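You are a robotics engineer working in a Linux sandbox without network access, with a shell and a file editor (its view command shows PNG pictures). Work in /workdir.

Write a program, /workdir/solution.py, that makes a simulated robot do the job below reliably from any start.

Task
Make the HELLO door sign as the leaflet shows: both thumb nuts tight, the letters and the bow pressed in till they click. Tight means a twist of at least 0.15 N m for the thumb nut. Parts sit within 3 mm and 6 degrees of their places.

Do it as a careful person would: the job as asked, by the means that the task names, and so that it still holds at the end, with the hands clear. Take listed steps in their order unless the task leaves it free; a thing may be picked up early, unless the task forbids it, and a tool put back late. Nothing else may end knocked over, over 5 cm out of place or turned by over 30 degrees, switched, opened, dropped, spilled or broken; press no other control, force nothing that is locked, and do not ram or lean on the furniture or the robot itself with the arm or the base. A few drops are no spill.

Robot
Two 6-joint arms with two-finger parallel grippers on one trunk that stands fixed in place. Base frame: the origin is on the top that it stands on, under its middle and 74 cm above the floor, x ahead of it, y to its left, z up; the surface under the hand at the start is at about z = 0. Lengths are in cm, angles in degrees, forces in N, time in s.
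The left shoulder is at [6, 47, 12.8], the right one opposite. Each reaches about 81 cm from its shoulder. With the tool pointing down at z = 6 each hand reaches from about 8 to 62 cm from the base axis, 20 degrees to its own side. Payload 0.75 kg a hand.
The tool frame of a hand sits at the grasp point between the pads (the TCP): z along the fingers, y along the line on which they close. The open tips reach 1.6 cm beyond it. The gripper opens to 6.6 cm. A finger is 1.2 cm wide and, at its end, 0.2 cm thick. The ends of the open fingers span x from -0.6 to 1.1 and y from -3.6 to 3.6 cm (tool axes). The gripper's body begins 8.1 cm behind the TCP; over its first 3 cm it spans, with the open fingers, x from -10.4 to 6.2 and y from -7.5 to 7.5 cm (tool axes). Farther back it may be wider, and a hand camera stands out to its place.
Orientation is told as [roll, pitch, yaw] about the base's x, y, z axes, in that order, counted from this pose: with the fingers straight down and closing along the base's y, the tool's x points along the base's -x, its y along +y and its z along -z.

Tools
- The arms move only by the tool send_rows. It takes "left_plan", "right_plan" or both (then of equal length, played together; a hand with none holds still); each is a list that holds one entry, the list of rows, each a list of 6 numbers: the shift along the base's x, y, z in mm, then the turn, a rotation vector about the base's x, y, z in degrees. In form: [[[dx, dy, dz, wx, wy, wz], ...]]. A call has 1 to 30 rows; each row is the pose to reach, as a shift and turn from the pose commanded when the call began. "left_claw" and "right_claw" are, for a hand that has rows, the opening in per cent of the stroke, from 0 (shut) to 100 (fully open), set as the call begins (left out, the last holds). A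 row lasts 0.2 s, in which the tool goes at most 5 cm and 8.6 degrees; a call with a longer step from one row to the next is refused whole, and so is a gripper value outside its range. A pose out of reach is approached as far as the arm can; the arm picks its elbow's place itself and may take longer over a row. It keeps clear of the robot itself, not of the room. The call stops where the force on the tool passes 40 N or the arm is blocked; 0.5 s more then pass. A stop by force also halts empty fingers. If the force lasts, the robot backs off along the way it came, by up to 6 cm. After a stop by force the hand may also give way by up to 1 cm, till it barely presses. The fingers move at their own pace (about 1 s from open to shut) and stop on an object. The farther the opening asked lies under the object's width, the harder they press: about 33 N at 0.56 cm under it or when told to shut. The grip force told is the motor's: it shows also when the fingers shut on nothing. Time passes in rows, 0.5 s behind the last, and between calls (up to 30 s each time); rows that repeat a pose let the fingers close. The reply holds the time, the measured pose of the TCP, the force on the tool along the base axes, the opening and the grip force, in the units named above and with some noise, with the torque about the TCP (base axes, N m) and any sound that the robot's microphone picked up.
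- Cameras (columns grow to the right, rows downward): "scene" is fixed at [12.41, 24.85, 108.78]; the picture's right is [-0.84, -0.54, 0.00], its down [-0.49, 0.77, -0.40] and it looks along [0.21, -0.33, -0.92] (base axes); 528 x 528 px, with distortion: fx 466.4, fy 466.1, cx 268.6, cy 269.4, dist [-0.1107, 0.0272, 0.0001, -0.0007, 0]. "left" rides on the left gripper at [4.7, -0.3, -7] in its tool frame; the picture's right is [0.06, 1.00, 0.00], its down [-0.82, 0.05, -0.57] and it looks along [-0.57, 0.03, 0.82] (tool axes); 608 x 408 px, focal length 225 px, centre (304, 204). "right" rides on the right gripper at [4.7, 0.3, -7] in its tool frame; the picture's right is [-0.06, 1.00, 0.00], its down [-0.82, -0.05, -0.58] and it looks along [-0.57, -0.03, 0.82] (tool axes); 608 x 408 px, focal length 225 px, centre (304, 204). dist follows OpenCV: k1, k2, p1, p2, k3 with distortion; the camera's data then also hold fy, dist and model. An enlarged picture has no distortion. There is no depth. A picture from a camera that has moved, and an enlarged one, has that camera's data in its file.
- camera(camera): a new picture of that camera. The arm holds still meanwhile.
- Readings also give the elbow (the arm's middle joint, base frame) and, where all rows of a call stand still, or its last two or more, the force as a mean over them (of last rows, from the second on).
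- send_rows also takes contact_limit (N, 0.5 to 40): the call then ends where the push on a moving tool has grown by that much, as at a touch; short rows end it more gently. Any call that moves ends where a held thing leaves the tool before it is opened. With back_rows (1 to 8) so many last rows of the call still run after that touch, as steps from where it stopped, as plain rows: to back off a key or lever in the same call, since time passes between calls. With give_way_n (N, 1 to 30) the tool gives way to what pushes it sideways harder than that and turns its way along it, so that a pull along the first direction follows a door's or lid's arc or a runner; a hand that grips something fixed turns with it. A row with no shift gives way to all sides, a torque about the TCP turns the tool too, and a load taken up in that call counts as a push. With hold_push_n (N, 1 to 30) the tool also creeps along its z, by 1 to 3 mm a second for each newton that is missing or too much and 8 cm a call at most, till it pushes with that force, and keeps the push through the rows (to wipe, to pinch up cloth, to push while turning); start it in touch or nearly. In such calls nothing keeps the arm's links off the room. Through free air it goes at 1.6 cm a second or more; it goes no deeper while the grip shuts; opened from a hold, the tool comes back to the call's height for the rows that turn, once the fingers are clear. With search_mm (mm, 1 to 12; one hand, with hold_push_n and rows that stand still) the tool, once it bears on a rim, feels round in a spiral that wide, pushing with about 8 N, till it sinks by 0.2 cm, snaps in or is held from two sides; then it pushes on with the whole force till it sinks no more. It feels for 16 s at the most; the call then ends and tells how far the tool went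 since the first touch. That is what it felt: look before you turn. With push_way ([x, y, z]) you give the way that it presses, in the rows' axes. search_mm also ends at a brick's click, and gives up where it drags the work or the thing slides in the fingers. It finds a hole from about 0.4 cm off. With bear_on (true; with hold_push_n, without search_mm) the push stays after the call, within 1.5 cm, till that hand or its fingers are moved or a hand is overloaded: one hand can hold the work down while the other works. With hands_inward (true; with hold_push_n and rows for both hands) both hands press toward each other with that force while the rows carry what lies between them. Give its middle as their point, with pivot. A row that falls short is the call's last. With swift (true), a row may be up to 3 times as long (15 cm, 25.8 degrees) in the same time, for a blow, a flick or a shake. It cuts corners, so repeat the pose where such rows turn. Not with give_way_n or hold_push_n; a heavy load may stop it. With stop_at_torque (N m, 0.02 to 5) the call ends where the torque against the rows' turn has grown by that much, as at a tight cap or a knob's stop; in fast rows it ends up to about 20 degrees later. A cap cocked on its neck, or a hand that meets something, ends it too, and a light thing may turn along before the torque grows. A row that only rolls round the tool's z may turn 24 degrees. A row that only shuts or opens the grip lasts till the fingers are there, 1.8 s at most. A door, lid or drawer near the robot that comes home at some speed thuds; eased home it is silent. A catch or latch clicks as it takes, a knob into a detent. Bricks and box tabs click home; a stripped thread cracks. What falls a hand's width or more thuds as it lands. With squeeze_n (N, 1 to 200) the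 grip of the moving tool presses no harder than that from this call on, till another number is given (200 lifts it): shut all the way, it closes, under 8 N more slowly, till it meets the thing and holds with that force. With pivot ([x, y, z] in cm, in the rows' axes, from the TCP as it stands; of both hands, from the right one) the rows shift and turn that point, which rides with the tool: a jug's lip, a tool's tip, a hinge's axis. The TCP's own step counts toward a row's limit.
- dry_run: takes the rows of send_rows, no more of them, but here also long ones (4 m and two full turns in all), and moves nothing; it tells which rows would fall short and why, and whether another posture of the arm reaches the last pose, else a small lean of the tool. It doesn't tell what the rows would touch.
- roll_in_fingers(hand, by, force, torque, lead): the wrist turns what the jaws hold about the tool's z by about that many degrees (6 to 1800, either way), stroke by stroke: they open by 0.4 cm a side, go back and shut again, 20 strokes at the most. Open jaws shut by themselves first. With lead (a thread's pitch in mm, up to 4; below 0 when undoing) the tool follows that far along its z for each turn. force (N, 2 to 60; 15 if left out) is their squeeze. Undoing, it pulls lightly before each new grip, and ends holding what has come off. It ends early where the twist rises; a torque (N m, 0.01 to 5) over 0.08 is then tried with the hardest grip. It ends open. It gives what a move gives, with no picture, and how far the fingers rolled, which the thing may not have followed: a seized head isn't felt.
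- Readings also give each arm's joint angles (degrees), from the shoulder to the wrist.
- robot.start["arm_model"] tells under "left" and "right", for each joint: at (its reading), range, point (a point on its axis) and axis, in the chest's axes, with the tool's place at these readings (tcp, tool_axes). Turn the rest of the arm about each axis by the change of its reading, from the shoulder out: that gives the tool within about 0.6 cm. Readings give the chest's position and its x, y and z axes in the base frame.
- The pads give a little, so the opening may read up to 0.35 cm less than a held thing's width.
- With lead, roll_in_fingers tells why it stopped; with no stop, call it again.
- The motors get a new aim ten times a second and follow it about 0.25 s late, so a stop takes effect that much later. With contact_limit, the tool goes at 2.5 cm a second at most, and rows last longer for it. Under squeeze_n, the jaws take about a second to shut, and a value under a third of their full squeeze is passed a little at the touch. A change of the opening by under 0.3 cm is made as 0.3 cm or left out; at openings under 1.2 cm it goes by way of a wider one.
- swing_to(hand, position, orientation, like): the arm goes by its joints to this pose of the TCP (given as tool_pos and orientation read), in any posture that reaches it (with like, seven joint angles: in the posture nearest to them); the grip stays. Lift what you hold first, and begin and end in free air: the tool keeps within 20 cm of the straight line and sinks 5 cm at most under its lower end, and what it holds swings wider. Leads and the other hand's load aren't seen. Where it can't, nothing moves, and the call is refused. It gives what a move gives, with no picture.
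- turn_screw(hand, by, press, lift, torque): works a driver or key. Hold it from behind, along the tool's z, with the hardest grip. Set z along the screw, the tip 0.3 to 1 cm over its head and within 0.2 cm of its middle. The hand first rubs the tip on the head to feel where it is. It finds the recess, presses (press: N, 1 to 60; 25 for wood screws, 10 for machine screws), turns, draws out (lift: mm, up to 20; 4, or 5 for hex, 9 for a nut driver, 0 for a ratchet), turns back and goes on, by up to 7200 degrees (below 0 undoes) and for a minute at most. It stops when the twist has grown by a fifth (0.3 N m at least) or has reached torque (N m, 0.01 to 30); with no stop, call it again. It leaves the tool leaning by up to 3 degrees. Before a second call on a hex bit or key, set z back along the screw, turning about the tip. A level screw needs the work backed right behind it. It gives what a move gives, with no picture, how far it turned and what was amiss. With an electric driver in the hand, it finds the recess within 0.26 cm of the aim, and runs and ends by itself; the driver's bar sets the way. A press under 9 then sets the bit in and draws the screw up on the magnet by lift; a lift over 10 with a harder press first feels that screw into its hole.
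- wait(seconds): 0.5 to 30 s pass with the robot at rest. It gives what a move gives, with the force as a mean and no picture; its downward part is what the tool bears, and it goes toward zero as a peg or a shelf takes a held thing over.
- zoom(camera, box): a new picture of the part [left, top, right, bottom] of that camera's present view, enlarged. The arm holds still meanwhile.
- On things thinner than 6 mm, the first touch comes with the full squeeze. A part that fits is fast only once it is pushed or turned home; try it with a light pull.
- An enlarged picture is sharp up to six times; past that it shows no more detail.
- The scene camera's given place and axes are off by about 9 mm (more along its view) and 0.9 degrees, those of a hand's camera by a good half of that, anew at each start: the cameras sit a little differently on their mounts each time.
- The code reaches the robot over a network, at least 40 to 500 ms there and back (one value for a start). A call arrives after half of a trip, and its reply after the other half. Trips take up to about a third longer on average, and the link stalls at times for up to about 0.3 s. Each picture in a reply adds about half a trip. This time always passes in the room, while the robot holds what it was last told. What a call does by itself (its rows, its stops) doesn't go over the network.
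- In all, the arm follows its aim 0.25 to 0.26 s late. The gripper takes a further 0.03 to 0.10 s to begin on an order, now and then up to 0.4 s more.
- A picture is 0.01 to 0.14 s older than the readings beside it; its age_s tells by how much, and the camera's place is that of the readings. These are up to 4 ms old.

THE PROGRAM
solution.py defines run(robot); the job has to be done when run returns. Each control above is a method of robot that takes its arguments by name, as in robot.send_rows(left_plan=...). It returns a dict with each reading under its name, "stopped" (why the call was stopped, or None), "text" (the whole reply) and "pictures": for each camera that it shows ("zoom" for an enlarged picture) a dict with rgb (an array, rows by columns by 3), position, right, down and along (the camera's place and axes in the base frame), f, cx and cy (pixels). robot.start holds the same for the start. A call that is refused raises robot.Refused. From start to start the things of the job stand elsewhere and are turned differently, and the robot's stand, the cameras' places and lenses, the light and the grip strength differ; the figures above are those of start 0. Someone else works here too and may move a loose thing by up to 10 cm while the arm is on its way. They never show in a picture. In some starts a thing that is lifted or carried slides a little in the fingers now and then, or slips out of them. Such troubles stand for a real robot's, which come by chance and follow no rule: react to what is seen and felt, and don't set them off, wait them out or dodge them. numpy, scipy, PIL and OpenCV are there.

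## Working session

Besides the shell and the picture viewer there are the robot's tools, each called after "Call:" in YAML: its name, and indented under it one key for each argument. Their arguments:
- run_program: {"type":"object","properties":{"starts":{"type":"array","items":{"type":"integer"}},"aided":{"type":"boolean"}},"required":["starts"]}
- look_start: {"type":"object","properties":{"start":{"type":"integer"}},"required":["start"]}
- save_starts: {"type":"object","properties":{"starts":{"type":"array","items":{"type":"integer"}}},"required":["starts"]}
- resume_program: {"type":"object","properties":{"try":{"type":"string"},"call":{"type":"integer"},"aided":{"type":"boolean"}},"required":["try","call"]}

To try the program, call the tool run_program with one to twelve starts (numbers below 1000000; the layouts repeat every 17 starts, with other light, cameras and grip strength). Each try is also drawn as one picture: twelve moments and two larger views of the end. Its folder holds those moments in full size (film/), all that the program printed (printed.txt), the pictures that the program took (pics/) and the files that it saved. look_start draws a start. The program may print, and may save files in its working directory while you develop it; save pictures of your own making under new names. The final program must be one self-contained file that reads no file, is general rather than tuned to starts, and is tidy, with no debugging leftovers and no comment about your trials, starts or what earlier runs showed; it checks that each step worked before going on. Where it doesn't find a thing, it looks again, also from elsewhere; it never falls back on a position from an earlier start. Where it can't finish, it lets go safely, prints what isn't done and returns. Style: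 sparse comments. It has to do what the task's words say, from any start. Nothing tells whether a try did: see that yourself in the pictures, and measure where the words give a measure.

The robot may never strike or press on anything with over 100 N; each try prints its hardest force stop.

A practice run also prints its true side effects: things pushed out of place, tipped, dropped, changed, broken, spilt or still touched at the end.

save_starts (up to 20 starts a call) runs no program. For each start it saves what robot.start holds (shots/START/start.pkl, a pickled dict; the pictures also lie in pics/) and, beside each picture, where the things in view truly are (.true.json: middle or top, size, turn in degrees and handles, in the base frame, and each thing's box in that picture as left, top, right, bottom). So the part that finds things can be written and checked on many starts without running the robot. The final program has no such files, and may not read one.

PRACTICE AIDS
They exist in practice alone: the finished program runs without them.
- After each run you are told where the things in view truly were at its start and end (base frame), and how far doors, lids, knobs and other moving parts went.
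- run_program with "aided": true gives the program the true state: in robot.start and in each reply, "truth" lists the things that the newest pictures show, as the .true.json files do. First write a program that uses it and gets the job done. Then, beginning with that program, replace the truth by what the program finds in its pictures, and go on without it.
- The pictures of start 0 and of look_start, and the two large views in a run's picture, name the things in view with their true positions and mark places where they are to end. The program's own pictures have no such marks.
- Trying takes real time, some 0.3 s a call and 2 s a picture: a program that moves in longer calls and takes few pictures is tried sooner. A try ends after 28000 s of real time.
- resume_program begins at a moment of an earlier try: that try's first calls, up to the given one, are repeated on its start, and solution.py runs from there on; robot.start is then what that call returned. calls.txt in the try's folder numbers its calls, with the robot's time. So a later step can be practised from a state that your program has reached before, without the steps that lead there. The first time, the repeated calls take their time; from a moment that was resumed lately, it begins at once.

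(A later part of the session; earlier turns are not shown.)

```bash
cd /workdir && cat src/f_job.py
```

```text
# ---------------------------------------------------------------- the job

SWEEP, TIGHT = 160 * DEG, 0.26


class Trouble(Exception):
    pass


def viewpoint(at, height, yaw):
    """A pose from which the camera has the point in the clear band beyond the fingers."""
    back = 4.7 - (height + 7) * np.tan(12 * DEG)
    return tool_down(np.array([at[0], at[1], at[2] + height]) + rot(Z * yaw) @ X * back, yaw)


class Job:
    def __init__(self, robot):
        self.robot = robot
        self.left, self.right = Arm(robot, "left"), Arm(robot, "right")
        self.overview = Picture(robot.start["pictures"]["scene"])
        self.scene_fix = np.eye(4)
        self.round = None
        self.loose, self.placed = [], []

    def scene(self, at=None, size=None):
        if at is None:
            pic = Picture(self.robot.camera(camera="scene")["pictures"]["scene"])
        else:
            box_ = self.overview.box_round(level_ring(circle(size, 12) + at[:2], ROUND_TOP))
            pic = Picture(self.robot.zoom(camera="scene", box=box_)["pictures"]["zoom"])
        pic.pose = self.scene_fix @ pic.given
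        return pic

    def rest(self, arm):
        side = np.sign(arm.shoulder[1])
        self.travel(arm, tool_down(arm.shoulder * (1, 1, 0) + (28, 4 * side, 22), 0))

    def travel(self, arm, T, opening=None, pace=1.0, level=11.0):
        """Up, across and down."""
        if arm.tool[2, 3] < level - 1:
            arm.line(raised(arm.tool, level - arm.tool[2, 3]), pace=pace)
        over = raised(T, max(0, level - T[2, 3]))
        if not arm.swing(over, opening, pace):
            return False
        return over[2, 3] == T[2, 3] or arm.line(T, pace=pace)

    def survey(self):
        if self.left.tool[1, 3] < 30:
            self.rest(self.left)
        found = find_round(self.scene())
        pic = self.scene(found.T[:3, 3], 19)
        found = turn_round(pic, found.T)
        log("round", round(found.share, 2), found.T[:3, 3], heading(found.T) / DEG)  #dbg
        middle = pic.on_level(pic.project(found.T[:3, 3]), ROUND_TOP)
        self.scene_fix = pose(middle - found.T[:3, 3])
        self.overview.pose = self.scene_fix @ self.overview.given
        self.round = flat(*middle, heading(found.T))

    def calibrate(self, arm):
        """Learns where the camera sits and how the readings err, from pictures of the fingers and the round."""
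        inward = unit((self.round[:3, 3] - arm.shoulder) * (1, 1, 0))
        reach = min(norm((self.round[:3, 3] - arm.shoulder)[:2]), 53)
        at = arm.shoulder * (1, 1, 0) + inward * reach + Z * 13
        out = np.arctan2(inward[1], inward[0])
        self.travel(arm, tool_down(at - inward * 4, out), 2.6)
        pics = [arm.picture()]
        arm.grip(STROKE)
        pics.insert(0, arm.picture())
        share = arm.calibrate_mount(pics)
        log(arm.side, "mount", round(share, 2), gap(arm.nominal_mount, arm.mount))  #dbg
        for turned in (0, 70, -70):
            if turned:
                arm.swing(tool_down(at - inward * 2, out + turned * DEG))
            pic = arm.locate_camera(pics[0]) if not turned else arm.picture()
            sights = [Sight(pic, shape) for shape in (DISC, STUDS, PEG)]
            sd = [2, 2, 1, 0.08, 0.08, 0.08]
            tries = [self.round] + slide(sights[:1], self.round, 4, np.array([-8, -4, 0, 4, 8]) * DEG, 2)
            found = max((fit(sights, fit(sights[:1], T, sd, (30, 20, 12, 6), self.round).T, sd, (6, 3, 3), self.round)
                         for T in tries), key=lambda f: f.share)
            log(arm.side, "round", round(found.share, 2), found.count, gap(self.round, found.T) / ([1] * 3 + [DEG] * 3), found.sd[3:] / DEG)  #dbg
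            show(sights, found.T)  #dbg
            if found.share > 0.6:
                arm.calibrate_joints(pic, found.T, self.round)
        log(arm.side, "offsets", arm.offsets / DEG, arm.shift)  #dbg

    def on_table(self, point):
        """Whether a loose part may lie there: the leaflet, with its printed parts, stands behind the round."""
        along, up, _ = apply(inv(self.round), point)
        return -30 < up < (20.5 if abs(along) < 22 else 32) and abs(along) < 62

    def notice(self, pic, names, at, span, least=0.72):
        for part in search(pic, names, at, span, self.on_table):
            self.remember(part, names, least)

    def remember(self, part, names, least):
        if part.score > least and all(norm(part.middle - p.middle) > 2 for p in self.placed if p.name in names):
            same = [p for p in self.loose if p.name in names and norm(p.middle - part.middle) < LYING[p.name][0]]
            if all(part.score > p.score for p in same):
                self.loose = [p for p in self.loose if p not in same] + [part]

    def known(self, names):
        return sorted((p for p in self.loose if p.name in names), key=lambda p: -p.score)

    def look_round(self, names):
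        """Looks for parts with the scene camera, then with the hands' cameras, until one is found."""
        kinds = [["nut"], list(LETTERS)] if names[0] in "nut" + LETTERS else [["plank"], ["leaf"], ["bow"]]
        sides = (1, -1) if len(kinds) == 2 else (-1, 1)
        for side in sides:
            arm = self.right if side > 0 else self.left
            at = apply(self.round, (31 * side, 0, 0))
            pic = self.scene(at, 25)
            for kind in kinds:
                self.notice(pic, kind, at, 26)
            for along, up in ((38, 0), (25, 0), (45, -12), (45, 12), (25, 14), (25, -14), (3, 0), (3, -16)):
                if self.known(names):
                    log("known", [(p.name, round(p.score, 2), p.middle) for p in self.loose])  #dbg
                    return
                at = apply(self.round, (along * side, up, 0))
                if self.travel(arm, viewpoint(at, 25, side * np.pi / 2), STROKE):
                    pic = arm.picture()
                    for kind in kinds:
                        self.notice(pic, kind, at, 24)
            self.rest(arm)
        if not self.known(names):
            raise Trouble(f"no {' or '.join(names)} is to be seen")

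    def pose_cost(self, arm, T):
        """How awkward a pose is for the arm; infinite where it can't be taken."""
        q = arm.solve(T)
        body = apply(T, BODY)
        if q is None or arm.solve(T @ pose(-Z * 3), q) is None or body[:, 2].min() < 3.5:
            return np.inf
        along, up, height = apply(inv(self.round), body).T
        into_leaflet = np.minimum(up - 17.5 - 0.5 * height, 27 - np.abs(along)).max()
        stretch = norm(apply(T, -Z * WRIST) - arm.shoulder)
        return (max(into_leaflet, 0) ** 2 / 2 + max(stretch - 55, 0) ** 2 / 4 + max(abs(q[5]) / DEG - 150, 0) / 10
                + (lean(T) / (25 * DEG)) ** 2)

    def plan(self, arm, part, goals):
        """The best grasp from which the arm can take the part to one of the goals, and its cost."""
        others = [p for p in self.loose + self.placed if p is not part and norm(p.middle - part.middle) < 20]
        best = None, np.inf
        for G, cost in grasps(part.name):
            if cost >= best[1]:
                continue
            fingers = apply(part.T @ G, finger_points(open_for(part.name)))
            cost += sum(12 * max(0.4 - distance_to(p, fingers), 0) for p in others)
            cost += self.pose_cost(arm, part.T @ G)
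            if cost < best[1]:
                cost += self.best_goal(arm, goals, G)[1]
            if cost < best[1]:
                best = G, cost
        return best

    def best_goal(self, arm, goals, G):
        """Of the goals, the one best reached; the camera is best on the side of the O, where nothing hides the next pocket."""
        costs = [self.pose_cost(arm, T @ G) + 0.7 * (1 - (T @ G)[:3, 0] @ self.round[:3, 0]) * (arm is self.right) for T in goals]
        return goals[int(np.argmin(costs))], min(costs)

    def inspect(self, arm, part, G):
        """Looks at a part from over it. Returns what lies there now."""
        yaw = heading(part.T @ G @ pose(R=DOWN))
        half = LYING[part.name][0]
        for turned in (0, 30, -30, 60, -60, 90, -90, 180):
            T = viewpoint(part.middle, 9 + 0.6 * half, yaw + turned * DEG) @ turn(Y * 10 * DEG)
            T[:3, 3] = T[:3, 3] - rot(Z * (yaw + turned * DEG)) @ X * 1.5
            if self.pose_cost(arm, T) < 6:
                break
        else:
            T = part.T @ G @ pose(-Z * 8)
        self.travel(arm, T, STROKE)
        pic = arm.picture()
        self.loose.remove(part)
        names = list(LETTERS) if part.name in LETTERS else [part.name]
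        self.notice(pic, names, part.middle, 13, 0.66)
        found = fit_part([pic], part.name, part.T, 1.2)
        self.remember(Part(part.name, found.T, (judge(pic, part.name, found.T) + found.share) / 2), names, 0.66)
        keep(pic, "inspect", part=(part.name, part.T))  #dbg
        near = [p for p in self.known(names) if norm(p.middle - part.middle) < half + 1]
        log("inspect", part.name, part.middle, [(p.name, round(p.score, 2), p.middle, round(lean(p.T) / DEG)) for p in near])  #dbg
        return (near[0], pic) if near else (None, pic)

    def pick(self, arm, part, goals):
        """Takes the part up. Returns its pose in the hand, or None."""
        name = part.name
        part, first = self.inspect(arm, part, self.plan(arm, part, goals)[0])
        if part is None or part.name != name:
            return None
        G, cost = self.plan(arm, part, goals)
        if G is None:
            return None
        arm.swing(part.T @ G @ pose(-Z * 3.2), open_for(name))
        pic = arm.picture(apply(part.T, FRAME[name] * 1.25) if name in FRAME else None)
        found = fit_close(pic, name, part.T, [0.25, 0.25, 0.25, 0.07, 0.07, 0.05], [Sight(first, part.shape)] if name != "nut" else [])
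        log("pre-grasp", name, round(cost, 1), round(found.share, 2), G6(part.T, found.T), round(lean(found.T) / DEG, 1), apply(found.T, part.shape.middle)[2])  #dbg
        keep(pic, "pre", part=(name, found.T))  #dbg
        self.loose.remove(part)
        if found.share < 0.45:
            return None
        T = found.T
        if lean(T) < 3 * DEG:
            middle = apply(T, part.shape.middle)
            T = pose(middle, align(T[:3, 2], Z) @ T[:3, :3]) @ pose(-part.shape.middle)
        arm.settle(T @ G @ pose(-Z * 2), 0.15, 2)
        arm.line(T @ G, pace=0.5)
        arm.settle(T @ G, 0.13, 5)
        log("at grasp", gap(T @ G, arm.tool) / ([1] * 3 + [DEG] * 3))  #dbg
        held = inv(arm.tool) @ T
        arm.grip(0, rows=7, squeeze_n=200)
        log("gripped", arm.opening, gap(T @ G, arm.tool) / ([1] * 3 + [DEG] * 3))  #dbg
        if abs(arm.opening - HOLDS[name][0] + 0.1) > 0.4:
            arm.grip(open_for(name), rows=4)
            arm.line(arm.tool @ pose(-Z * 4))
            return None
        arm.line(raised(arm.tool, 3.5), pace=0.6)
        return held

    def in_hand(self, name, held, pic):
        """Where the part sits in the fingers now, and how well its outline fits there."""
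        found = fit_close(pic, name, pic.tool @ held, [0.2, 0.2, 0.2, 0.04, 0.04, 0.04])
        now = inv(pic.tool) @ found.T
        log("in hand", name, round(found.share, 2), found.count, G6(held, now), found.sd[3:] / DEG)  #dbg
        return now, found.share

    def stage(self, arm, part):
        """Lays a part on the free half of the round, where the right hand reaches it well."""
        goals = self.stages(part.name)
        held = self.pick(arm, part, goals)
        if held is None:
            return
        held, _ = self.in_hand(part.name, held, arm.picture())
        goal = self.best_goal(arm, goals, inv(held))[0]
        T = goal @ inv(held)
        self.travel(arm, raised(T, 3), pace=0.7, level=T[2, 3] + 4)
        arm.line(raised(T, 0.6), pace=0.5)
        arm.line(raised(T, -0.1), pace=0.3)
        log("staged", gap(T, arm.tool) / ([1] * 3 + [DEG] * 3))  #dbg
        arm.grip(open_for(part.name), rows=4)
        arm.line(arm.tool @ pose(-Z * 4))
        self.loose.append(Part(part.name, goal, 0.6))
        if arm is self.left:
            self.rest(arm)

    def stages(self, name):
        spot = self.round @ pose((-2.5, -6.6 if name == "plank" else -8.4, 0))
        return [spot @ S for S in twins(name)]

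    def fetch(self, names, seat):
        """Gets one of the named parts into the right hand. Returns its name and its pose in the hand."""
        for _ in range(8):
            if not self.known(names):
                self.look_round(names)
            part = self.known(names)[0]
            goals = [seat(part.name) @ S for S in twins(part.name)]
            if self.plan(self.right, part, goals)[1] < 9:
                held = self.pick(self.right, part, goals)
                if held is not None:
                    return part.name, held
                continue
            cost, arm = min(((self.plan(a, part, self.stages(part.name))[1], a) for a in (self.left, self.right)), key=lambda c: c[0])
            if cost == np.inf:
                raise Trouble(f"the {part.name} is out of reach")
            if arm is self.left:
                self.rest(self.right)
            self.stage(arm, part)
        raise Trouble(f"the {' or '.join(names)} could not be picked up")

    def covers(self):
        return [(SLAB if p.name == "plank" else p.shape, p.T) for p in self.placed]

    def see_round(self, pic, covers=(), off=0.3):
        """Follows the round, which lies loose, and what is fixed on it."""
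        sights = [Sight(pic, shape, list(covers) + self.covers()) for shape in (DISC, STUDS, PEG)]
        found = fit(sights, self.round, [off, off, 0.1, 0.003, 0.003, off / 15], (14, 8, 4, 3))
        show(sights, found.T, "round")  #dbg
        log("round", round(found.share, 2), found.count, G6(self.round, found.T), found.sd / ([1] * 3 + [DEG] * 3))  #dbg
        if found.share > 0.6:
            now = flat(*found.T[:3, 3], heading(found.T))
            for part in self.placed:
                part.T = now @ inv(self.round) @ part.T
            self.round = now
        return found.share

    def see_mouth(self, name, goal, pic, covers):
        """The goal, set right by what an enlarged picture shows of the stud, the pocket or the peg."""
        sd = np.array([0.15, 0.15, 0.1, 0.002, 0.002, 0.002])
        covers = covers + [(p.shape, p.T) for p in self.placed if p.name != "plank"]
        if name == "nut":
            sights, sd[2] = [Sight(pic, STUD_END, covers, pose(-Z * PLANK_TOP))], 0.02
        elif name in LETTERS:
            sights, sd[3:] = [Sight(pic, SHAPES["plank"], covers, inv(goal) @ self.placed[0].T)], (0.004, 0.004, 0.01)
        else:
            sights, sd[2] = [Sight(pic, shape, covers, inv(goal) @ self.round) for shape in PEG_CLOSE], 0.03
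        reach = int(pic.f / 50) + 4
        found = fit(sights, goal, sd, (reach, reach // 2 + 1, 4, 3), spacing=3)
        show(sights, found.T, "mouth")  #dbg
        log("mouth", round(found.share, 2), found.count, G6(goal, found.T), found.sd / ([1] * 3 + [DEG] * 3))  #dbg
        return found.T if found.share > 0.5 else goal

    def enter(self, name, held, seat):
        """Brings the held part into the mouth of its seat. Returns its goal and its pose in the hand, or None."""
        arm = self.right
        mouth, within, half = ENTRY[name]
        twin = inv(seat()) @ self.best_goal(arm, [seat() @ S for S in twins(name)], inv(held))[0]
        for attempt in range(8):
            aside = pose(-X * (0 if name == "plank" else 3))
            view = raised(seat() @ twin @ inv(held) @ aside, max(mouth + 1.0, 2.4))
            if attempt:
                arm.line(raised(arm.tool, view[2, 3] - arm.tool[2, 3]), pace=0.4, free=False)
                arm.line(view)
            else:
                self.travel(arm, view, pace=0.7, level=view[2, 3] + 2)
            pic = arm.picture()
            if abs(arm.opening - HOLDS[name][0] + 0.1) > 0.4:
                return None
            self.see_round(pic, [(SLAB if name == "plank" else SHAPES[name], pic.tool @ held)])
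            goal = seat() @ twin
            if name != "plank":
                pic = arm.picture(np.r_[apply(arm.tool @ held, FRAME[name]), apply(goal, FRAME[name] * (1, 1, 0))])
            held, share = self.in_hand(name, held, pic)
            keep(pic, "enter", held=held, goal=goal, name=name)  #dbg
            if name != "plank":
                goal = self.see_mouth(name, goal, pic, [(SHAPES[name], pic.tool @ held)])
            astray = within * np.sqrt(max(attempt - 1, 0)) * rot(Z * 2.4 * attempt) @ X
            miss = arm.line_up(raised(goal @ pose(astray), mouth), held, within, half)
            for _ in range(3):
                arm.lower(held, goal[2, 3] + mouth - 0.5)
                depth = goal[2, 3] + mouth - (arm.tool @ held)[2, 3]
                if depth > -0.1:
                    break
            log("PECK", name, attempt, miss / ([1] * 3 + [DEG] * 3), "depth", round(depth, 2), G6(goal, arm.tool @ held), arm.force)  #dbg
            if depth > 0.17:
                return goal, held
        return None

    def let_go(self, name):
        self.right.grip(open_for(name), rows=4)
        self.right.line(self.right.tool @ pose(-Z * 4), pace=0.6, free=False)

    def plank_seat(self):
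        return self.round @ pose(Y * STUD_Y)

    def put_plank(self):
        arm = self.right
        _, held = self.fetch(["plank"], lambda name: self.plank_seat())
        goal, held = self.enter("plank", held, self.plank_seat)
        arm.line(raised(goal @ inv(held), -0.2), pace=0.2, free=False)
        log("down", G6(goal, arm.tool @ held))  #dbg
        self.let_go("plank")
        self.placed.append(Part("plank", goal))

    def put_nut(self, side):
        arm = self.right
        seat = lambda name=None: self.round @ pose((side * STUD_X, STUD_Y, PLANK_TOP))
        _, held = self.fetch(["nut"], seat)
        goal, held = self.enter("nut", held, seat)
        checkpoint(self, f"nut{side}", held=held, goal=goal)  #dbg
        twist = self.screw(goal, held)
        self.let_go("nut")
        self.placed.append(Part("nut", goal))

    def screw(self, goal, held):
        """Runs a started nut down with the wrist, stroke by stroke. Returns the twist reached."""
        arm = self.right
        arm.lower(held, goal[2, 3] + 0.2)
        for stroke in range(12):
            while arm.aim[5] < SWEEP - 5 * DEG and (arm.twist() > 0.1 or not arm.roll(SWEEP, 8 * DEG, stop_at_torque=0.12)):
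                twist = arm.twist()
                log("twist", round(twist, 2), round(arm.q[5] / DEG), arm.opening)  #dbg
                if twist > TIGHT:
                    arm.roll(arm.q[5] - 0.5 * DEG, 8 * DEG)
                    return twist
                arm.roll(min(arm.aim[5] + 8 * DEG, SWEEP), 4 * DEG)
            arm.grip(4.0, rows=1)
            arm.roll(-SWEEP, 24 * DEG)
            arm.settle(tool_down(goal[:3, 3] + Z * (0.75 + TIP), heading(arm.tool @ pose(R=DOWN))), 0.14, 3)
            arm.grip(0, rows=4, squeeze_n=18)
            log("stroke", stroke, apply(inv(goal), arm.tool[:3, 3]), arm.opening)  #dbg
            if abs(arm.opening - 2.5) > 0.3:
                break
        return 0.0

    def letter_seat(self, slot):
        return self.placed[0].T @ pose(((slot - 2) * LETTER_PITCH, 0, PLANK_TOP - POCKET_DEPTH))

    def put_letter(self, slot):
        arm, name = self.right, "HELLO"[slot]
        seat = lambda name=None: self.letter_seat(slot)
        _, held = self.fetch([name], seat)
        goal, held = self.enter(name, held, seat)
        checkpoint(self, f"letter{slot}", held=held, goal=goal)  #dbg
        for force in (6, 12, 18, 24, 30):
            arm.heard = ""
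            arm.press(force)
            log("after", G6(goal, arm.tool @ held), (arm.tool @ pose(Z * TIP))[2, 3] - goal[2, 3] - POCKET_DEPTH)
            if "click" in arm.heard:
                break
        self.let_go(name)
        self.placed.append(Part(name, goal))
        keep(arm.picture(apply(goal, FRAME[name])), "set", goal=goal, name=name)
```

```bash
cd /workdir && cat src/b_vision.py src/c_shapes.py
```

```text
# ---------------------------------------------------------------- pictures and outline fitting

class Picture:
    def __init__(self, data):
        self.rgb = np.asarray(data["rgb"], np.float32)
        self.size = np.array(self.rgb.shape[1::-1])
        self.f = float(data["f"])
        self.centre = np.array([data["cx"], data["cy"]], float) - 0.5
        self.lens = np.array([[self.f, 0, self.centre[0]], [0, self.f, self.centre[1]], [0, 0, 1]])
        self.dist = np.array(data.get("dist", np.zeros(5)), float)
        if self.dist.any():
            self.rgb = cv2.undistort(self.rgb, self.lens, self.dist)
        axes = np.array([data["right"], data["down"], data["along"]], float).T
        self.given = pose(data["position"], Rotation.from_matrix(axes).as_matrix())
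        self.pose = self.given
        self.smooth = cv2.GaussianBlur(self.rgb, (0, 0), 0.7)
        self.hidden = np.zeros(self.rgb.shape[:2], np.uint8)

    def pixel(self, Q):
        return self.f * Q[..., :2] / np.maximum(Q[..., 2:], 0.3) + self.centre

    def project(self, P):
        return self.pixel(apply(inv(self.pose), P))

    def ray(self, uv):
        return unit(self.pose[:3, :3] @ np.r_[(np.asarray(uv) - self.centre) / self.f, 1])

    def on_level(self, uv, z):
        d, p = self.ray(uv), self.pose[:3, 3]
        return p + d * (z - p[2]) / d[2]

    def box_round(self, P):
        """The zoom box that holds these points, in the camera's raw picture."""
        Q = apply(inv(self.pose), P)
        uv = cv2.projectPoints(Q, np.zeros(3), np.zeros(3), self.lens, self.dist)[0][:, 0]
        half = self.size / 2 * np.clip((np.ptp(uv, axis=0) / self.size).max(), 1 / 6, 1)
        middle = np.clip((uv.min(0) + uv.max(0)) / 2, half, self.size - half)
        return [int(v) for v in np.r_[middle - half, middle + half]]

    def plan(self, at, half, cell):
        """What a camera in the same place would see of this square when looking straight down."""
        view = copy.copy(self)
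        view.size = (2 * np.ones(2) * half / cell).astype(int)
        view.pose, view.f = pose(self.pose[:3, 3], np.diag([1.0, -1, -1])), (self.pose[2, 3] - at[2]) / cell
        view.centre = np.zeros(2)
        view.centre = view.size / 2 - view.project(at)
        ij = np.dstack(np.meshgrid(*map(np.arange, view.size)))
        uv = self.project(apply(view.pose, np.dstack([(ij - view.centre) / view.f, np.ones(ij.shape[:2])])))
        blur = 0.4 * cell * self.f / norm(self.pose[:3, 3] - at)
        view.rgb = view.smooth = read(cv2.GaussianBlur(self.rgb, (0, 0), max(blur, 0.7)), uv)
        view.hidden = (~self.sees(uv, self.hidden, 1)).astype(np.uint8)
        return view

    def sees(self, uv, mask, margin=4):
        ok = np.all((uv > margin) & (uv < self.size - 1 - margin), axis=-1)
        ij = np.clip(uv, 0, self.size - 1).round().astype(int)
        return ok & (mask[ij[..., 1], ij[..., 0]] == 0)


def read(image, uv):
    uv = uv.astype(np.float32)
    return cv2.remap(image, uv[..., 0], uv[..., 1], cv2.INTER_LINEAR, borderMode=cv2.BORDER_REPLICATE)


class Shape:
    """Flat faces (each a list of rings) whose outline shows as a step in the tint given (None: in any)."""

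    def __init__(self, faces, tint, sheets=(), lines=None, weight=1.0):
        self.tint, self.weight = tint and np.array(tint, np.float32), weight
        self.faces = [[np.asarray(r, float) for r in f] for f in list(faces) + list(sheets)]
        self.two_sided = np.arange(len(self.faces)) >= len(faces)
        self.lines = None if lines is None else np.asarray(lines, float)
        rings = [r for f in self.faces for r in f]
        self.a = np.concatenate(rings)
        self.b = np.concatenate([np.roll(r, -1, 0) for r in rings])
        self.owner = np.concatenate([[i] * sum(map(len, f)) for i, f in enumerate(self.faces)])
        self.normal = np.array([np.cross(f[0], np.roll(f[0], -1, 0)).sum(0) for f in self.faces])
        self.anchor = np.array([f[0].mean(0) for f in self.faces])
        middles = np.round((self.a + self.b) * 500)
        self.edge_id = np.unique(middles, axis=0, return_inverse=True)[1].ravel()
        self.middle = (self.a.min(0) + self.a.max(0)) / 2

    def facing(self, T):
        eye = inv(T)[:3, 3]
        return self.two_sided | (((eye - self.anchor) * self.normal).sum(1) > 0)

    def draw(self, mask, pic, T):
        T = inv(pic.pose) @ T
        for face, front in zip(self.faces, self.facing(T)):
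            if front:
                rings = [np.clip(pic.pixel(apply(T, r)), -8000, 8000) for r in face]
                cv2.fillPoly(mask, [(r * 8).astype(np.int32) for r in rings], 1, shift=3)
        return mask

    @staticmethod
    def spread(pic, T, a, b, spacing):
        """Points along the segments: in the shape's frame, in the picture, and the normals there."""
        n = np.ceil(np.linalg.norm(b - a, axis=1) / 1.5).astype(int)
        i = np.repeat(np.arange(len(a)), n)
        d = (b - a)[i] / n[i, None]
        a = a[i] + d * (np.arange(len(i)) - np.repeat(np.cumsum(n) - n, n))[:, None]
        qa, qb = apply(T, a), apply(T, a + d)
        ua, ub = pic.pixel(qa), pic.pixel(qb)
        length = np.linalg.norm(ub - ua, axis=1)
        near = np.all((np.maximum(ua, ub) > 0) & (np.minimum(ua, ub) < pic.size), axis=1)
        use = near & (np.minimum(qa[:, 2], qb[:, 2]) > 1)
        n = np.where(use, np.floor(length / spacing + np.arange(len(a)) * 0.618 % 1), 0).astype(int)
        i = np.repeat(np.arange(len(a)), n)
        s = (np.arange(len(i)) - np.repeat(np.cumsum(n) - n, n) + 0.5) / n[i]
        P = a[i] + d[i] * s[:, None]
        along = (ub - ua)[i] / length[i, None]
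        return P, pic.pixel(apply(T, P)), along[:, ::-1] * (1, -1)

    def outline(self, pic, T, mask, spacing):
        front = self.facing(T)[self.owner]
        first = np.flatnonzero(front)[np.unique(self.edge_id[front], return_index=True)[1]]
        P, uv, n = self.spread(pic, T, self.a[first], self.b[first], spacing)
        keep = pic.sees(uv, mask)
        P, uv, n = P[keep], uv[keep], n[keep]
        if not len(P):
            return P, uv, n
        a = pic.pixel(apply(T, self.a[front])).astype(np.float32)
        b = pic.pixel(apply(T, self.b[front])).astype(np.float32)
        starts = np.flatnonzero(np.diff(self.owner[front], prepend=-1))
        probe = np.r_[uv + 0.05 * n, uv - 0.05 * n].astype(np.float32)
        px, py = probe[:, :1], probe[:, 1:]
        rise = b[:, 1] - a[:, 1]
        slope = (b[:, 0] - a[:, 0]) / np.where(rise == 0, 1, rise)
        crossed = ((a[:, 1] > py) != (b[:, 1] > py)) & (px < a[:, 0] + (py - a[:, 1]) * slope)
        plus, minus = np.logical_xor.reduceat(crossed, starts, axis=1).any(1).reshape(2, -1)
        keep = plus != minus
        return P[keep], uv[keep], (n * np.where(plus, -1, 1)[:, None])[keep]


def profiles(pic, uv, n, reach):
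    t = np.arange(-reach - 4, reach + 5.0)
    line = uv[:, None] + t[None, :, None] * n[:, None]
    side = (n[:, ::-1] * (1, -1))[:, None] * 1.5
    colour = (read(pic.smooth, line) + read(pic.smooth, line + side) + read(pic.smooth, line - side)) / 3
    return t, line, colour


def peaks(response, sharp, t, least):
    """The three best peaks of each row: where they lie, and how much each counts."""
    inner = response[:, 1:-1]
    top = np.where((inner > response[:, :-2]) & (inner >= response[:, 2:]), inner, 0)
    k = np.argsort(-top, axis=1)[:, :3]
    rows = np.arange(len(top))[:, None]
    strength = top[rows, k]
    k = k + 1
    lo, mid, hi = (sharp[rows, k + d] for d in (-1, 0, 1))
    fine = np.clip((hi - lo) / (2 * np.maximum(2 * mid - lo - hi, 0.3 * np.abs(hi - lo) + 1e-6)), -1, 1)
    return t[k] + fine, np.where(strength > least, strength / (strength + 3 * least), 0)


def find_steps(pic, mask, uv, n, reach, tint):
    t, line, colour = profiles(pic, uv, n, reach)
    level = np.log(colour + 10)
    drop = (level[:, :-4] + level[:, 1:-3] - level[:, 3:-1] - level[:, 4:]) / 2
    response = np.linalg.norm(drop, axis=2) / 3 if tint is None else drop @ tint
    sharp = np.linalg.norm(colour[:, 1:-3] - colour[:, 3:-1], axis=2)
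    seen = pic.sees(line, mask, 0)
    return peaks(response * (seen[:, :-4] & seen[:, 4:]), sharp, t[2:-2], 0.04)


def find_lines(pic, mask, uv, n, reach):
    t, line, colour = profiles(pic, uv, n, reach + 2)
    level = np.log(colour.mean(2) + 10)
    core = (level[:, 3:-5] + 2 * level[:, 4:-4] + level[:, 5:-3]) / 4
    response = np.minimum(level[:, :-8], level[:, 8:]) - core
    seen = pic.sees(line, mask, 0)
    return peaks(response * (seen[:, :-8] & seen[:, 8:]), -core, t[4:-4], 0.015)


class Sight:
    """One shape in one picture; `covers` lists (shape, pose) pairs that may hide it."""

    def __init__(self, pic, shape, covers=(), offset=None):
        self.pic, self.shape = pic, shape
        self.offset = np.eye(4) if offset is None else offset
        self.mask = pic.hidden
        if covers:
            mask = np.zeros_like(pic.hidden)
            for other, T in covers:
                other.draw(mask, pic, T)
            self.mask = pic.hidden | cv2.dilate(mask, np.ones((7, 7), np.uint8))

    def measure(self, T, reach, spacing):
        pic, shape = self.pic, self.shape
        T = inv(pic.pose) @ T @ self.offset
        parts = []
        P, uv, n = shape.outline(pic, T, self.mask, spacing)
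        if len(P):
            parts.append((P, uv, n) + find_steps(pic, self.mask, uv, n, reach, shape.tint))
        if shape.lines is not None:
            P, uv, n = shape.spread(pic, T, shape.lines[:, 0], shape.lines[:, 1], spacing)
            keep = pic.sees(uv, self.mask)
            P, uv, n = P[keep], uv[keep], n[keep]
            if len(P):
                parts.append((P, uv, n) + find_lines(pic, self.mask, uv, n, reach))
        if not parts:
            return 0
        P, uv, self.n, self.found, self.strength = (np.concatenate(x) for x in zip(*parts))
        self.P = apply(self.offset, P)
        self.found = self.found + (uv * self.n).sum(1)[:, None]
        return len(P)

    def residuals(self, T, scale):
        """Misses in pixels, their weights, and their change with a step of the pose."""
        T = inv(self.pic.pose) @ T
        Q = apply(T, self.P)
        miss = self.found - (self.pic.pixel(Q) * self.n).sum(1)[:, None]
        weight = self.strength / (1 + (miss / scale) ** 2) ** 2
        rows, best = np.arange(len(Q)), weight.argmax(1)
        g = np.c_[self.n, -(self.n * Q[:, :2]).sum(1) / Q[:, 2]] * (self.pic.f / Q[:, 2:])
        g = g @ T[:3, :3]
        return miss[rows, best], weight[rows, best], np.c_[g, np.cross(self.P, g)]


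class Fit:
    """A pose, the share of the outline found there, and the uncertainty (cm, rad; own axes)."""

    def __init__(self, T, share=0.0, count=0, info=None):
        self.T, self.share, self.count = T, share, count
        self.sd = np.full(6, 9.0) if info is None else np.sqrt(np.diag(np.linalg.inv(info)))


def fit(sights, T, sd, reaches=(12, 6, 3, 3), prior=None, spacing=5):
    """Moves pose T until the outlines lie on the edges seen; sd tells how far the prior may be off."""
    prior = T if prior is None else prior
    firm = np.diag(1 / np.asarray(sd, float) ** 2)
    for reach in reaches:
        seen = [s for s in sights if s.measure(T, reach, spacing * (1.6 if reach > 4 else 1))]
        if not seen:
            return Fit(T)
        for scale in np.maximum(reach * np.array([0.8, 0.6, 0.45, 0.35]), 1.2):
            info, pull = firm.copy(), firm @ gap(T, prior)
            misses = []
            for s in seen:
                miss, weight, J = s.residuals(T, scale)
                misses.append(np.where(weight > 0, np.abs(miss), 99))
                weight = weight * s.shape.weight / scale ** 2
                info += J.T @ (J * weight[:, None])
                pull += J.T @ (weight * miss)
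            T = T @ step(np.linalg.solve(info, pull))
    misses = np.concatenate(misses)
    return Fit(T, float(np.mean(1 / (1 + (misses / 1.8) ** 4))), len(misses), info)


def slide(sights, T, span, turns=(0,), keep=1):
    """The poses near T, shifted across the view by up to span and turned about z, that suit the picture best."""
    pic = sights[0].pic
    centre = sights[0].shape.middle
    depth = apply(inv(pic.pose) @ T, centre)[2]
    reach = span * pic.f / depth
    shrink = max(1.0, reach / 22)
    small = cv2.resize(pic.rgb, None, fx=1 / shrink, fy=1 / shrink, interpolation=cv2.INTER_AREA)
    small = np.log(cv2.GaussianBlur(small, (0, 0), 1.0) + 10)
    cover = cv2.resize(sights[0].mask.astype(np.float32), small.shape[1::-1], interpolation=cv2.INTER_AREA)
    clear = cv2.dilate(cover, np.ones((5, 5), np.uint8)) < 0.1
    slopes = []
    for s in sights:
        level = small @ s.shape.tint
        g = np.dstack([cv2.Sobel(level, cv2.CV_32F, 1, 0), cv2.Sobel(level, cv2.CV_32F, 0, 1)]) * clear[..., None]
        slopes.append(np.pad(g / (np.linalg.norm(g, axis=2, keepdims=True) + 0.25), ((1, 1), (1, 1), (0, 0))))
    axis = np.arange(-round(reach / shrink), round(reach / shrink) + 1)
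    shifts = np.stack(np.meshgrid(axis, axis), -1).reshape(-1, 2)
    found = []
    for angle in turns:
        U = T @ pose(centre) @ turn(Z * angle) @ pose(-centre)
        score, count = np.zeros(len(shifts)), 1
        for s, g in zip(sights, slopes):
            _, uv, n = s.shape.outline(pic, inv(pic.pose) @ U @ s.offset, np.zeros_like(s.mask), max(6, 2 * shrink))
            if len(uv):
                seen = read(g, (uv[None] + 0.5) / shrink + 0.5 + shifts[:, None])
                score += (np.maximum(-(seen * n).sum(2), 0) ** 2).sum(1)
                count += len(uv)
        best = score.argmax()
        move = pic.pose[:3, :3] @ np.r_[shifts[best] * shrink * depth / pic.f, 0]
        found.append((score[best] / count, pose(move) @ U))
    return [U for _, U in sorted(found, key=lambda f: -f[0])[:keep]]


# ---------------------------------------------------------------- the parts (x reads along the sign, y up the sign)

PINK, BROWN, WHITE = (0.6, -1.2, 0.6), (0.8, -1.3, 0.3), (-0.3, 0.1, 0.6)
GREEN, YELLOW, DARK = (-1.1, 0.9, 0.0), (0.45, 0.35, -0.8), (-0.3, -0.3, -0.1)
WOOD = (0.3, 0.0, -0.7)


def level_ring(ring, z):
    return np.c_[ring, np.full(len(ring), z)]


def walls(lower, upper):
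    return [[[lower[i - 1], lower[i], upper[i], upper[i - 1]]] for i in range(len(lower))]


def prism(ring, z0, z1, holes=()):
    """Faces of an upright prism; ring and holes run anticlockwise."""
    rings = [np.array(ring, float)] + [np.array(h, float)[::-1] for h in holes]
    faces = [[level_ring(r, z1) for r in rings], [level_ring(r[::-1], z0) for r in rings]]
    for r in rings:
        faces += walls(level_ring(r, z0), level_ring(r, z1))
    return faces


def lathe(profile, sides, at=(0, 0)):
    """Faces of a turned body, from (radius, z) pairs going up."""
    rings = [level_ring(circle(r, sides) + at, z) for r, z in profile]
    faces = [[rings[-1]], [rings[0][::-1]]]
    for lower, upper in zip(rings, rings[1:]):
        faces += walls(lower, upper)
    return faces


def circle(radius, sides):
    a = np.arange(sides) * 2 * np.pi / sides
    return radius * np.c_[np.cos(a), np.sin(a)]


def box(w, h, cut=0.0):
    w, h = w / 2, h / 2
    half = [(w - cut, -h), (w, cut - h), (w, h - cut), (w - cut, h)] if cut else [(w, -h), (w, h)]
    return np.r_[half, -np.array(half)]


def grown(ring, by):
    ring = np.array(ring, float)
    d = np.roll(ring, -1, 0) - ring
    n = d[:, ::-1] * (1, -1) / np.linalg.norm(d, axis=1)[:, None]
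    before = np.roll(n, 1, 0)
    return ring + by * (n + before) / (1 + (n * before).sum(1))[:, None]


def strip(a, b):
    return [[[a[i], a[i + 1], b[i + 1], b[i]]] for i in range(len(a) - 1)]


def mirrored(sheets, axis):
    return sheets + [[np.array(f[0]) * (1 - 2 * axis)] for f in sheets]


BOARD_TOP, ROUND_TOP, ROUND_RADIUS = 0.9, 2.1, 15.4
STUD_X, STUD_Y, STUD_TOP, PEG_Y, PEG_TOP = 13.1, -2.0, 2.1, 8.5, 1.8
PLANK_TOP, POCKET_DEPTH, LETTER_PITCH, LETTER_TOP = 1.2, 0.44, 4.2, 1.7
NUT_TOP, THREAD_PITCH_MM, HUB_TOP, BOW_TOP = 2.2, 0.8, 1.55, 3.72

H_HALF = np.array([(-1.8, -2.2), (-0.75, -2.2), (-0.75, -0.525), (0.75, -0.525), (0.75, -2.2), (1.8, -2.2)])
E_HALF = np.array([(-1.8, -2.2), (1.8, -2.2), (1.8, -1.3), (-0.75, -1.3), (-0.75, -0.45), (1.3, -0.45)])
GLYPHS = {"H": np.r_[H_HALF, -H_HALF],
          "E": np.r_[E_HALF, E_HALF[::-1] * (1, -1)],
          "L": np.array([(-1.8, -2.2), (1.8, -2.2), (1.8, -1.15), (-0.75, -1.15), (-0.75, 2.2), (-1.8, 2.2)]),
          "O": box(3.6, 4.4, 0.9)}


def letter_shape(name):
    return Shape(prism(GLYPHS[name], 0, LETTER_TOP, [box(1.5, 2.3, 0.3)] if name == "O" else []), PINK)


PLANK_SIDE = np.c_[np.linspace(-14.8, 14.8, 9), np.full(9, -2.9)]
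SLAB = Shape(prism(np.r_[PLANK_SIDE, -PLANK_SIDE], 0, PLANK_TOP), BROWN)


def plank_shape():
    ring = np.r_[PLANK_SIDE, -PLANK_SIDE]
    pockets = [(grown(GLYPHS[name], 0.06) + ((i - 2) * LETTER_PITCH, 0))[::-1] for i, name in enumerate("HELLO")]
    faces = [[level_ring(r, PLANK_TOP) for r in [ring] + pockets]]
    faces += walls(level_ring(ring, 0), level_ring(ring, PLANK_TOP))
    for r in pockets:
        faces += walls(level_ring(r, PLANK_TOP - POCKET_DEPTH), level_ring(r, PLANK_TOP))
    return Shape(faces, BROWN)


def leaf_shape():
    half = np.array([(0, 0), (0.156, 0.213), (0.447, 0.329), (0.747, 0.246), (1, 0)])
    blade = np.r_[half, half[-2:0:-1] * (1, -1)]
    leaves = [[np.c_[3 * blade @ rot(Z * angle)[:2, :2].T + (x, 0), 0.5 + 0.12 * blade[:, 0]]]
              for x, angle in ((6.42, 0), (5.63, 0.741), (3.81, 0.941), (1.87, 1.1))]
    stem = [[level_ring(box(14, 0.3), 0.5)]]
    sheets = stem + mirrored(leaves[:1] + mirrored(leaves[1:], Y), X)
    return Shape(prism(box(2.55, 2.55), 0, HUB_TOP, [box(1.47, 1.47)]), GREEN, sheets)


def bow_shape():
    """The origin is at the tip of the pin."""
    rings = [level_ring(box(1.69 - inset, 1.9 - inset, 0.28), z)
             for inset, z in ((0.32, 1.92), (0, 2.13), (0, 3.51), (0.32, BOW_TOP))]
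    knot = [[rings[-1]], [rings[0][::-1]]] + sum((walls(a, b) for a, b in zip(rings, rings[1:])), [])
    x = np.array([0.6, 2.53, 3.57, 4.23, 4.6, 4.37, 3.62, 2.57, 0.6])
    z = np.array([2.81, 3.6, 3.84, 3.6, 2.99, 2.19, 1.87, 2.12, 2.93])
    loop = strip(np.c_[x, -0.515 - 0.1835 * x, z], np.c_[x, 0.442 + 0.379 * x, z])
    inner = [(0.1, -0.8, 2.6), (0.46, -2, 2.24), (0.9, -3.2, 2.4), (1.38, -4.49, 2.44)]
    outer = [(0.83, -0.6, 2.61), (1.69, -1.7, 2.25), (2.52, -2.7, 2.35), (3.37, -3.74, 2.45)]
    tail = strip(inner[:3], outer[:3]) + [[inner[2:] + [(2.36, -3.56, 2.31)] + outer[:1:-1]]]
    return Shape(knot, YELLOW, mirrored(loop + tail, X))


def nut_shape():
    return Shape(lathe([(0.8, 0), (1.28, 0.35), (1.28, 1.76), (0.89, NUT_TOP)], 16), YELLOW)


def knurl_shapes():
    """The nut from close by: its outline, and those of its cone and its top."""
    star = circle(1, 48) * np.tile([1, 0.95], 24)[:, None]
    foot, neck, top = (level_ring(star * r, z) for r, z in ((1.3, 0.35), (1.3, 1.76), (0.9, NUT_TOP)))
    cone = [[top]] + walls(neck, top)
    return [Shape(faces, None) for faces in (cone + walls(foot, neck), cone, [[top]])]


def round_shapes():
    grooves = [[(side * (np.sqrt(ROUND_RADIUS ** 2 - y * y) - 0.7), y, 0) for side in (-1, 1)]
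               for y in (11.5, 7, 2.5, -6.5, -11)]
    stud = [(0.26, 0), (0.26, STUD_TOP - 0.12), (0.17, STUD_TOP)]
    return (Shape([[level_ring(circle(ROUND_RADIUS, 96), 0)]], WHITE, lines=grooves),
            Shape(lathe(stud, 12, (-STUD_X, STUD_Y)) + lathe(stud, 12, (STUD_X, STUD_Y)), DARK),
            Shape(prism(box(1.35, 1.35) + (0, PEG_Y), 0, PEG_TOP), WOOD))


BLADE = np.array([(-2.3, 0.607, -4.4), (-0.128, 0, 1.6), (0.858, 0, 1.6), (0.858, 0.174, 1.6), (1.81, 2.435, -3.3),
                  (1.77, 9, -3.45), (-2.3, 9, -4.4)])
KNUCKLE = np.array([(-2.3, 0.6, -4.4), (3.08, 0.45, -5.22), (3.08, 9, -5.22), (-2.3, 9, -4.4)])
PALM = np.array([(-2.3, -9, -4.4), (-2.3, 9, -4.4), (-2.3, 9, -8), (-2.3, -9, -8)])


def finger_shape(opening, whole=False):
    sheets = mirrored([[ring + Y * opening / 2] for ring in ([BLADE, KNUCKLE] if whole else [BLADE])], Y)
    return Shape([], DARK, sheets + ([[PALM]] if whole else []))


DISC, STUDS, PEG = round_shapes()
SHAPES = {"plank": plank_shape(), "nut": nut_shape(), "leaf": leaf_shape(), "bow": bow_shape(),
          **{name: letter_shape(name) for name in GLYPHS}}
CLOSE = {"plank": [SHAPES["plank"]], "nut": knurl_shapes(), "bow": [SHAPES["bow"]],
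         **{name: [SHAPES[name], Shape(SHAPES[name].faces[:1], None, weight=0.5)] for name in ("leaf", *GLYPHS)}}
STUD_END = Shape(lathe([(0.25, PLANK_TOP), (0.25, STUD_TOP - 0.1), (0.17, STUD_TOP)], 12), None)
PEG_CLOSE = [PEG, Shape([[level_ring(box(1.35, 1.35) + Y[:2] * PEG_Y, PEG_TOP)]], None)]
```

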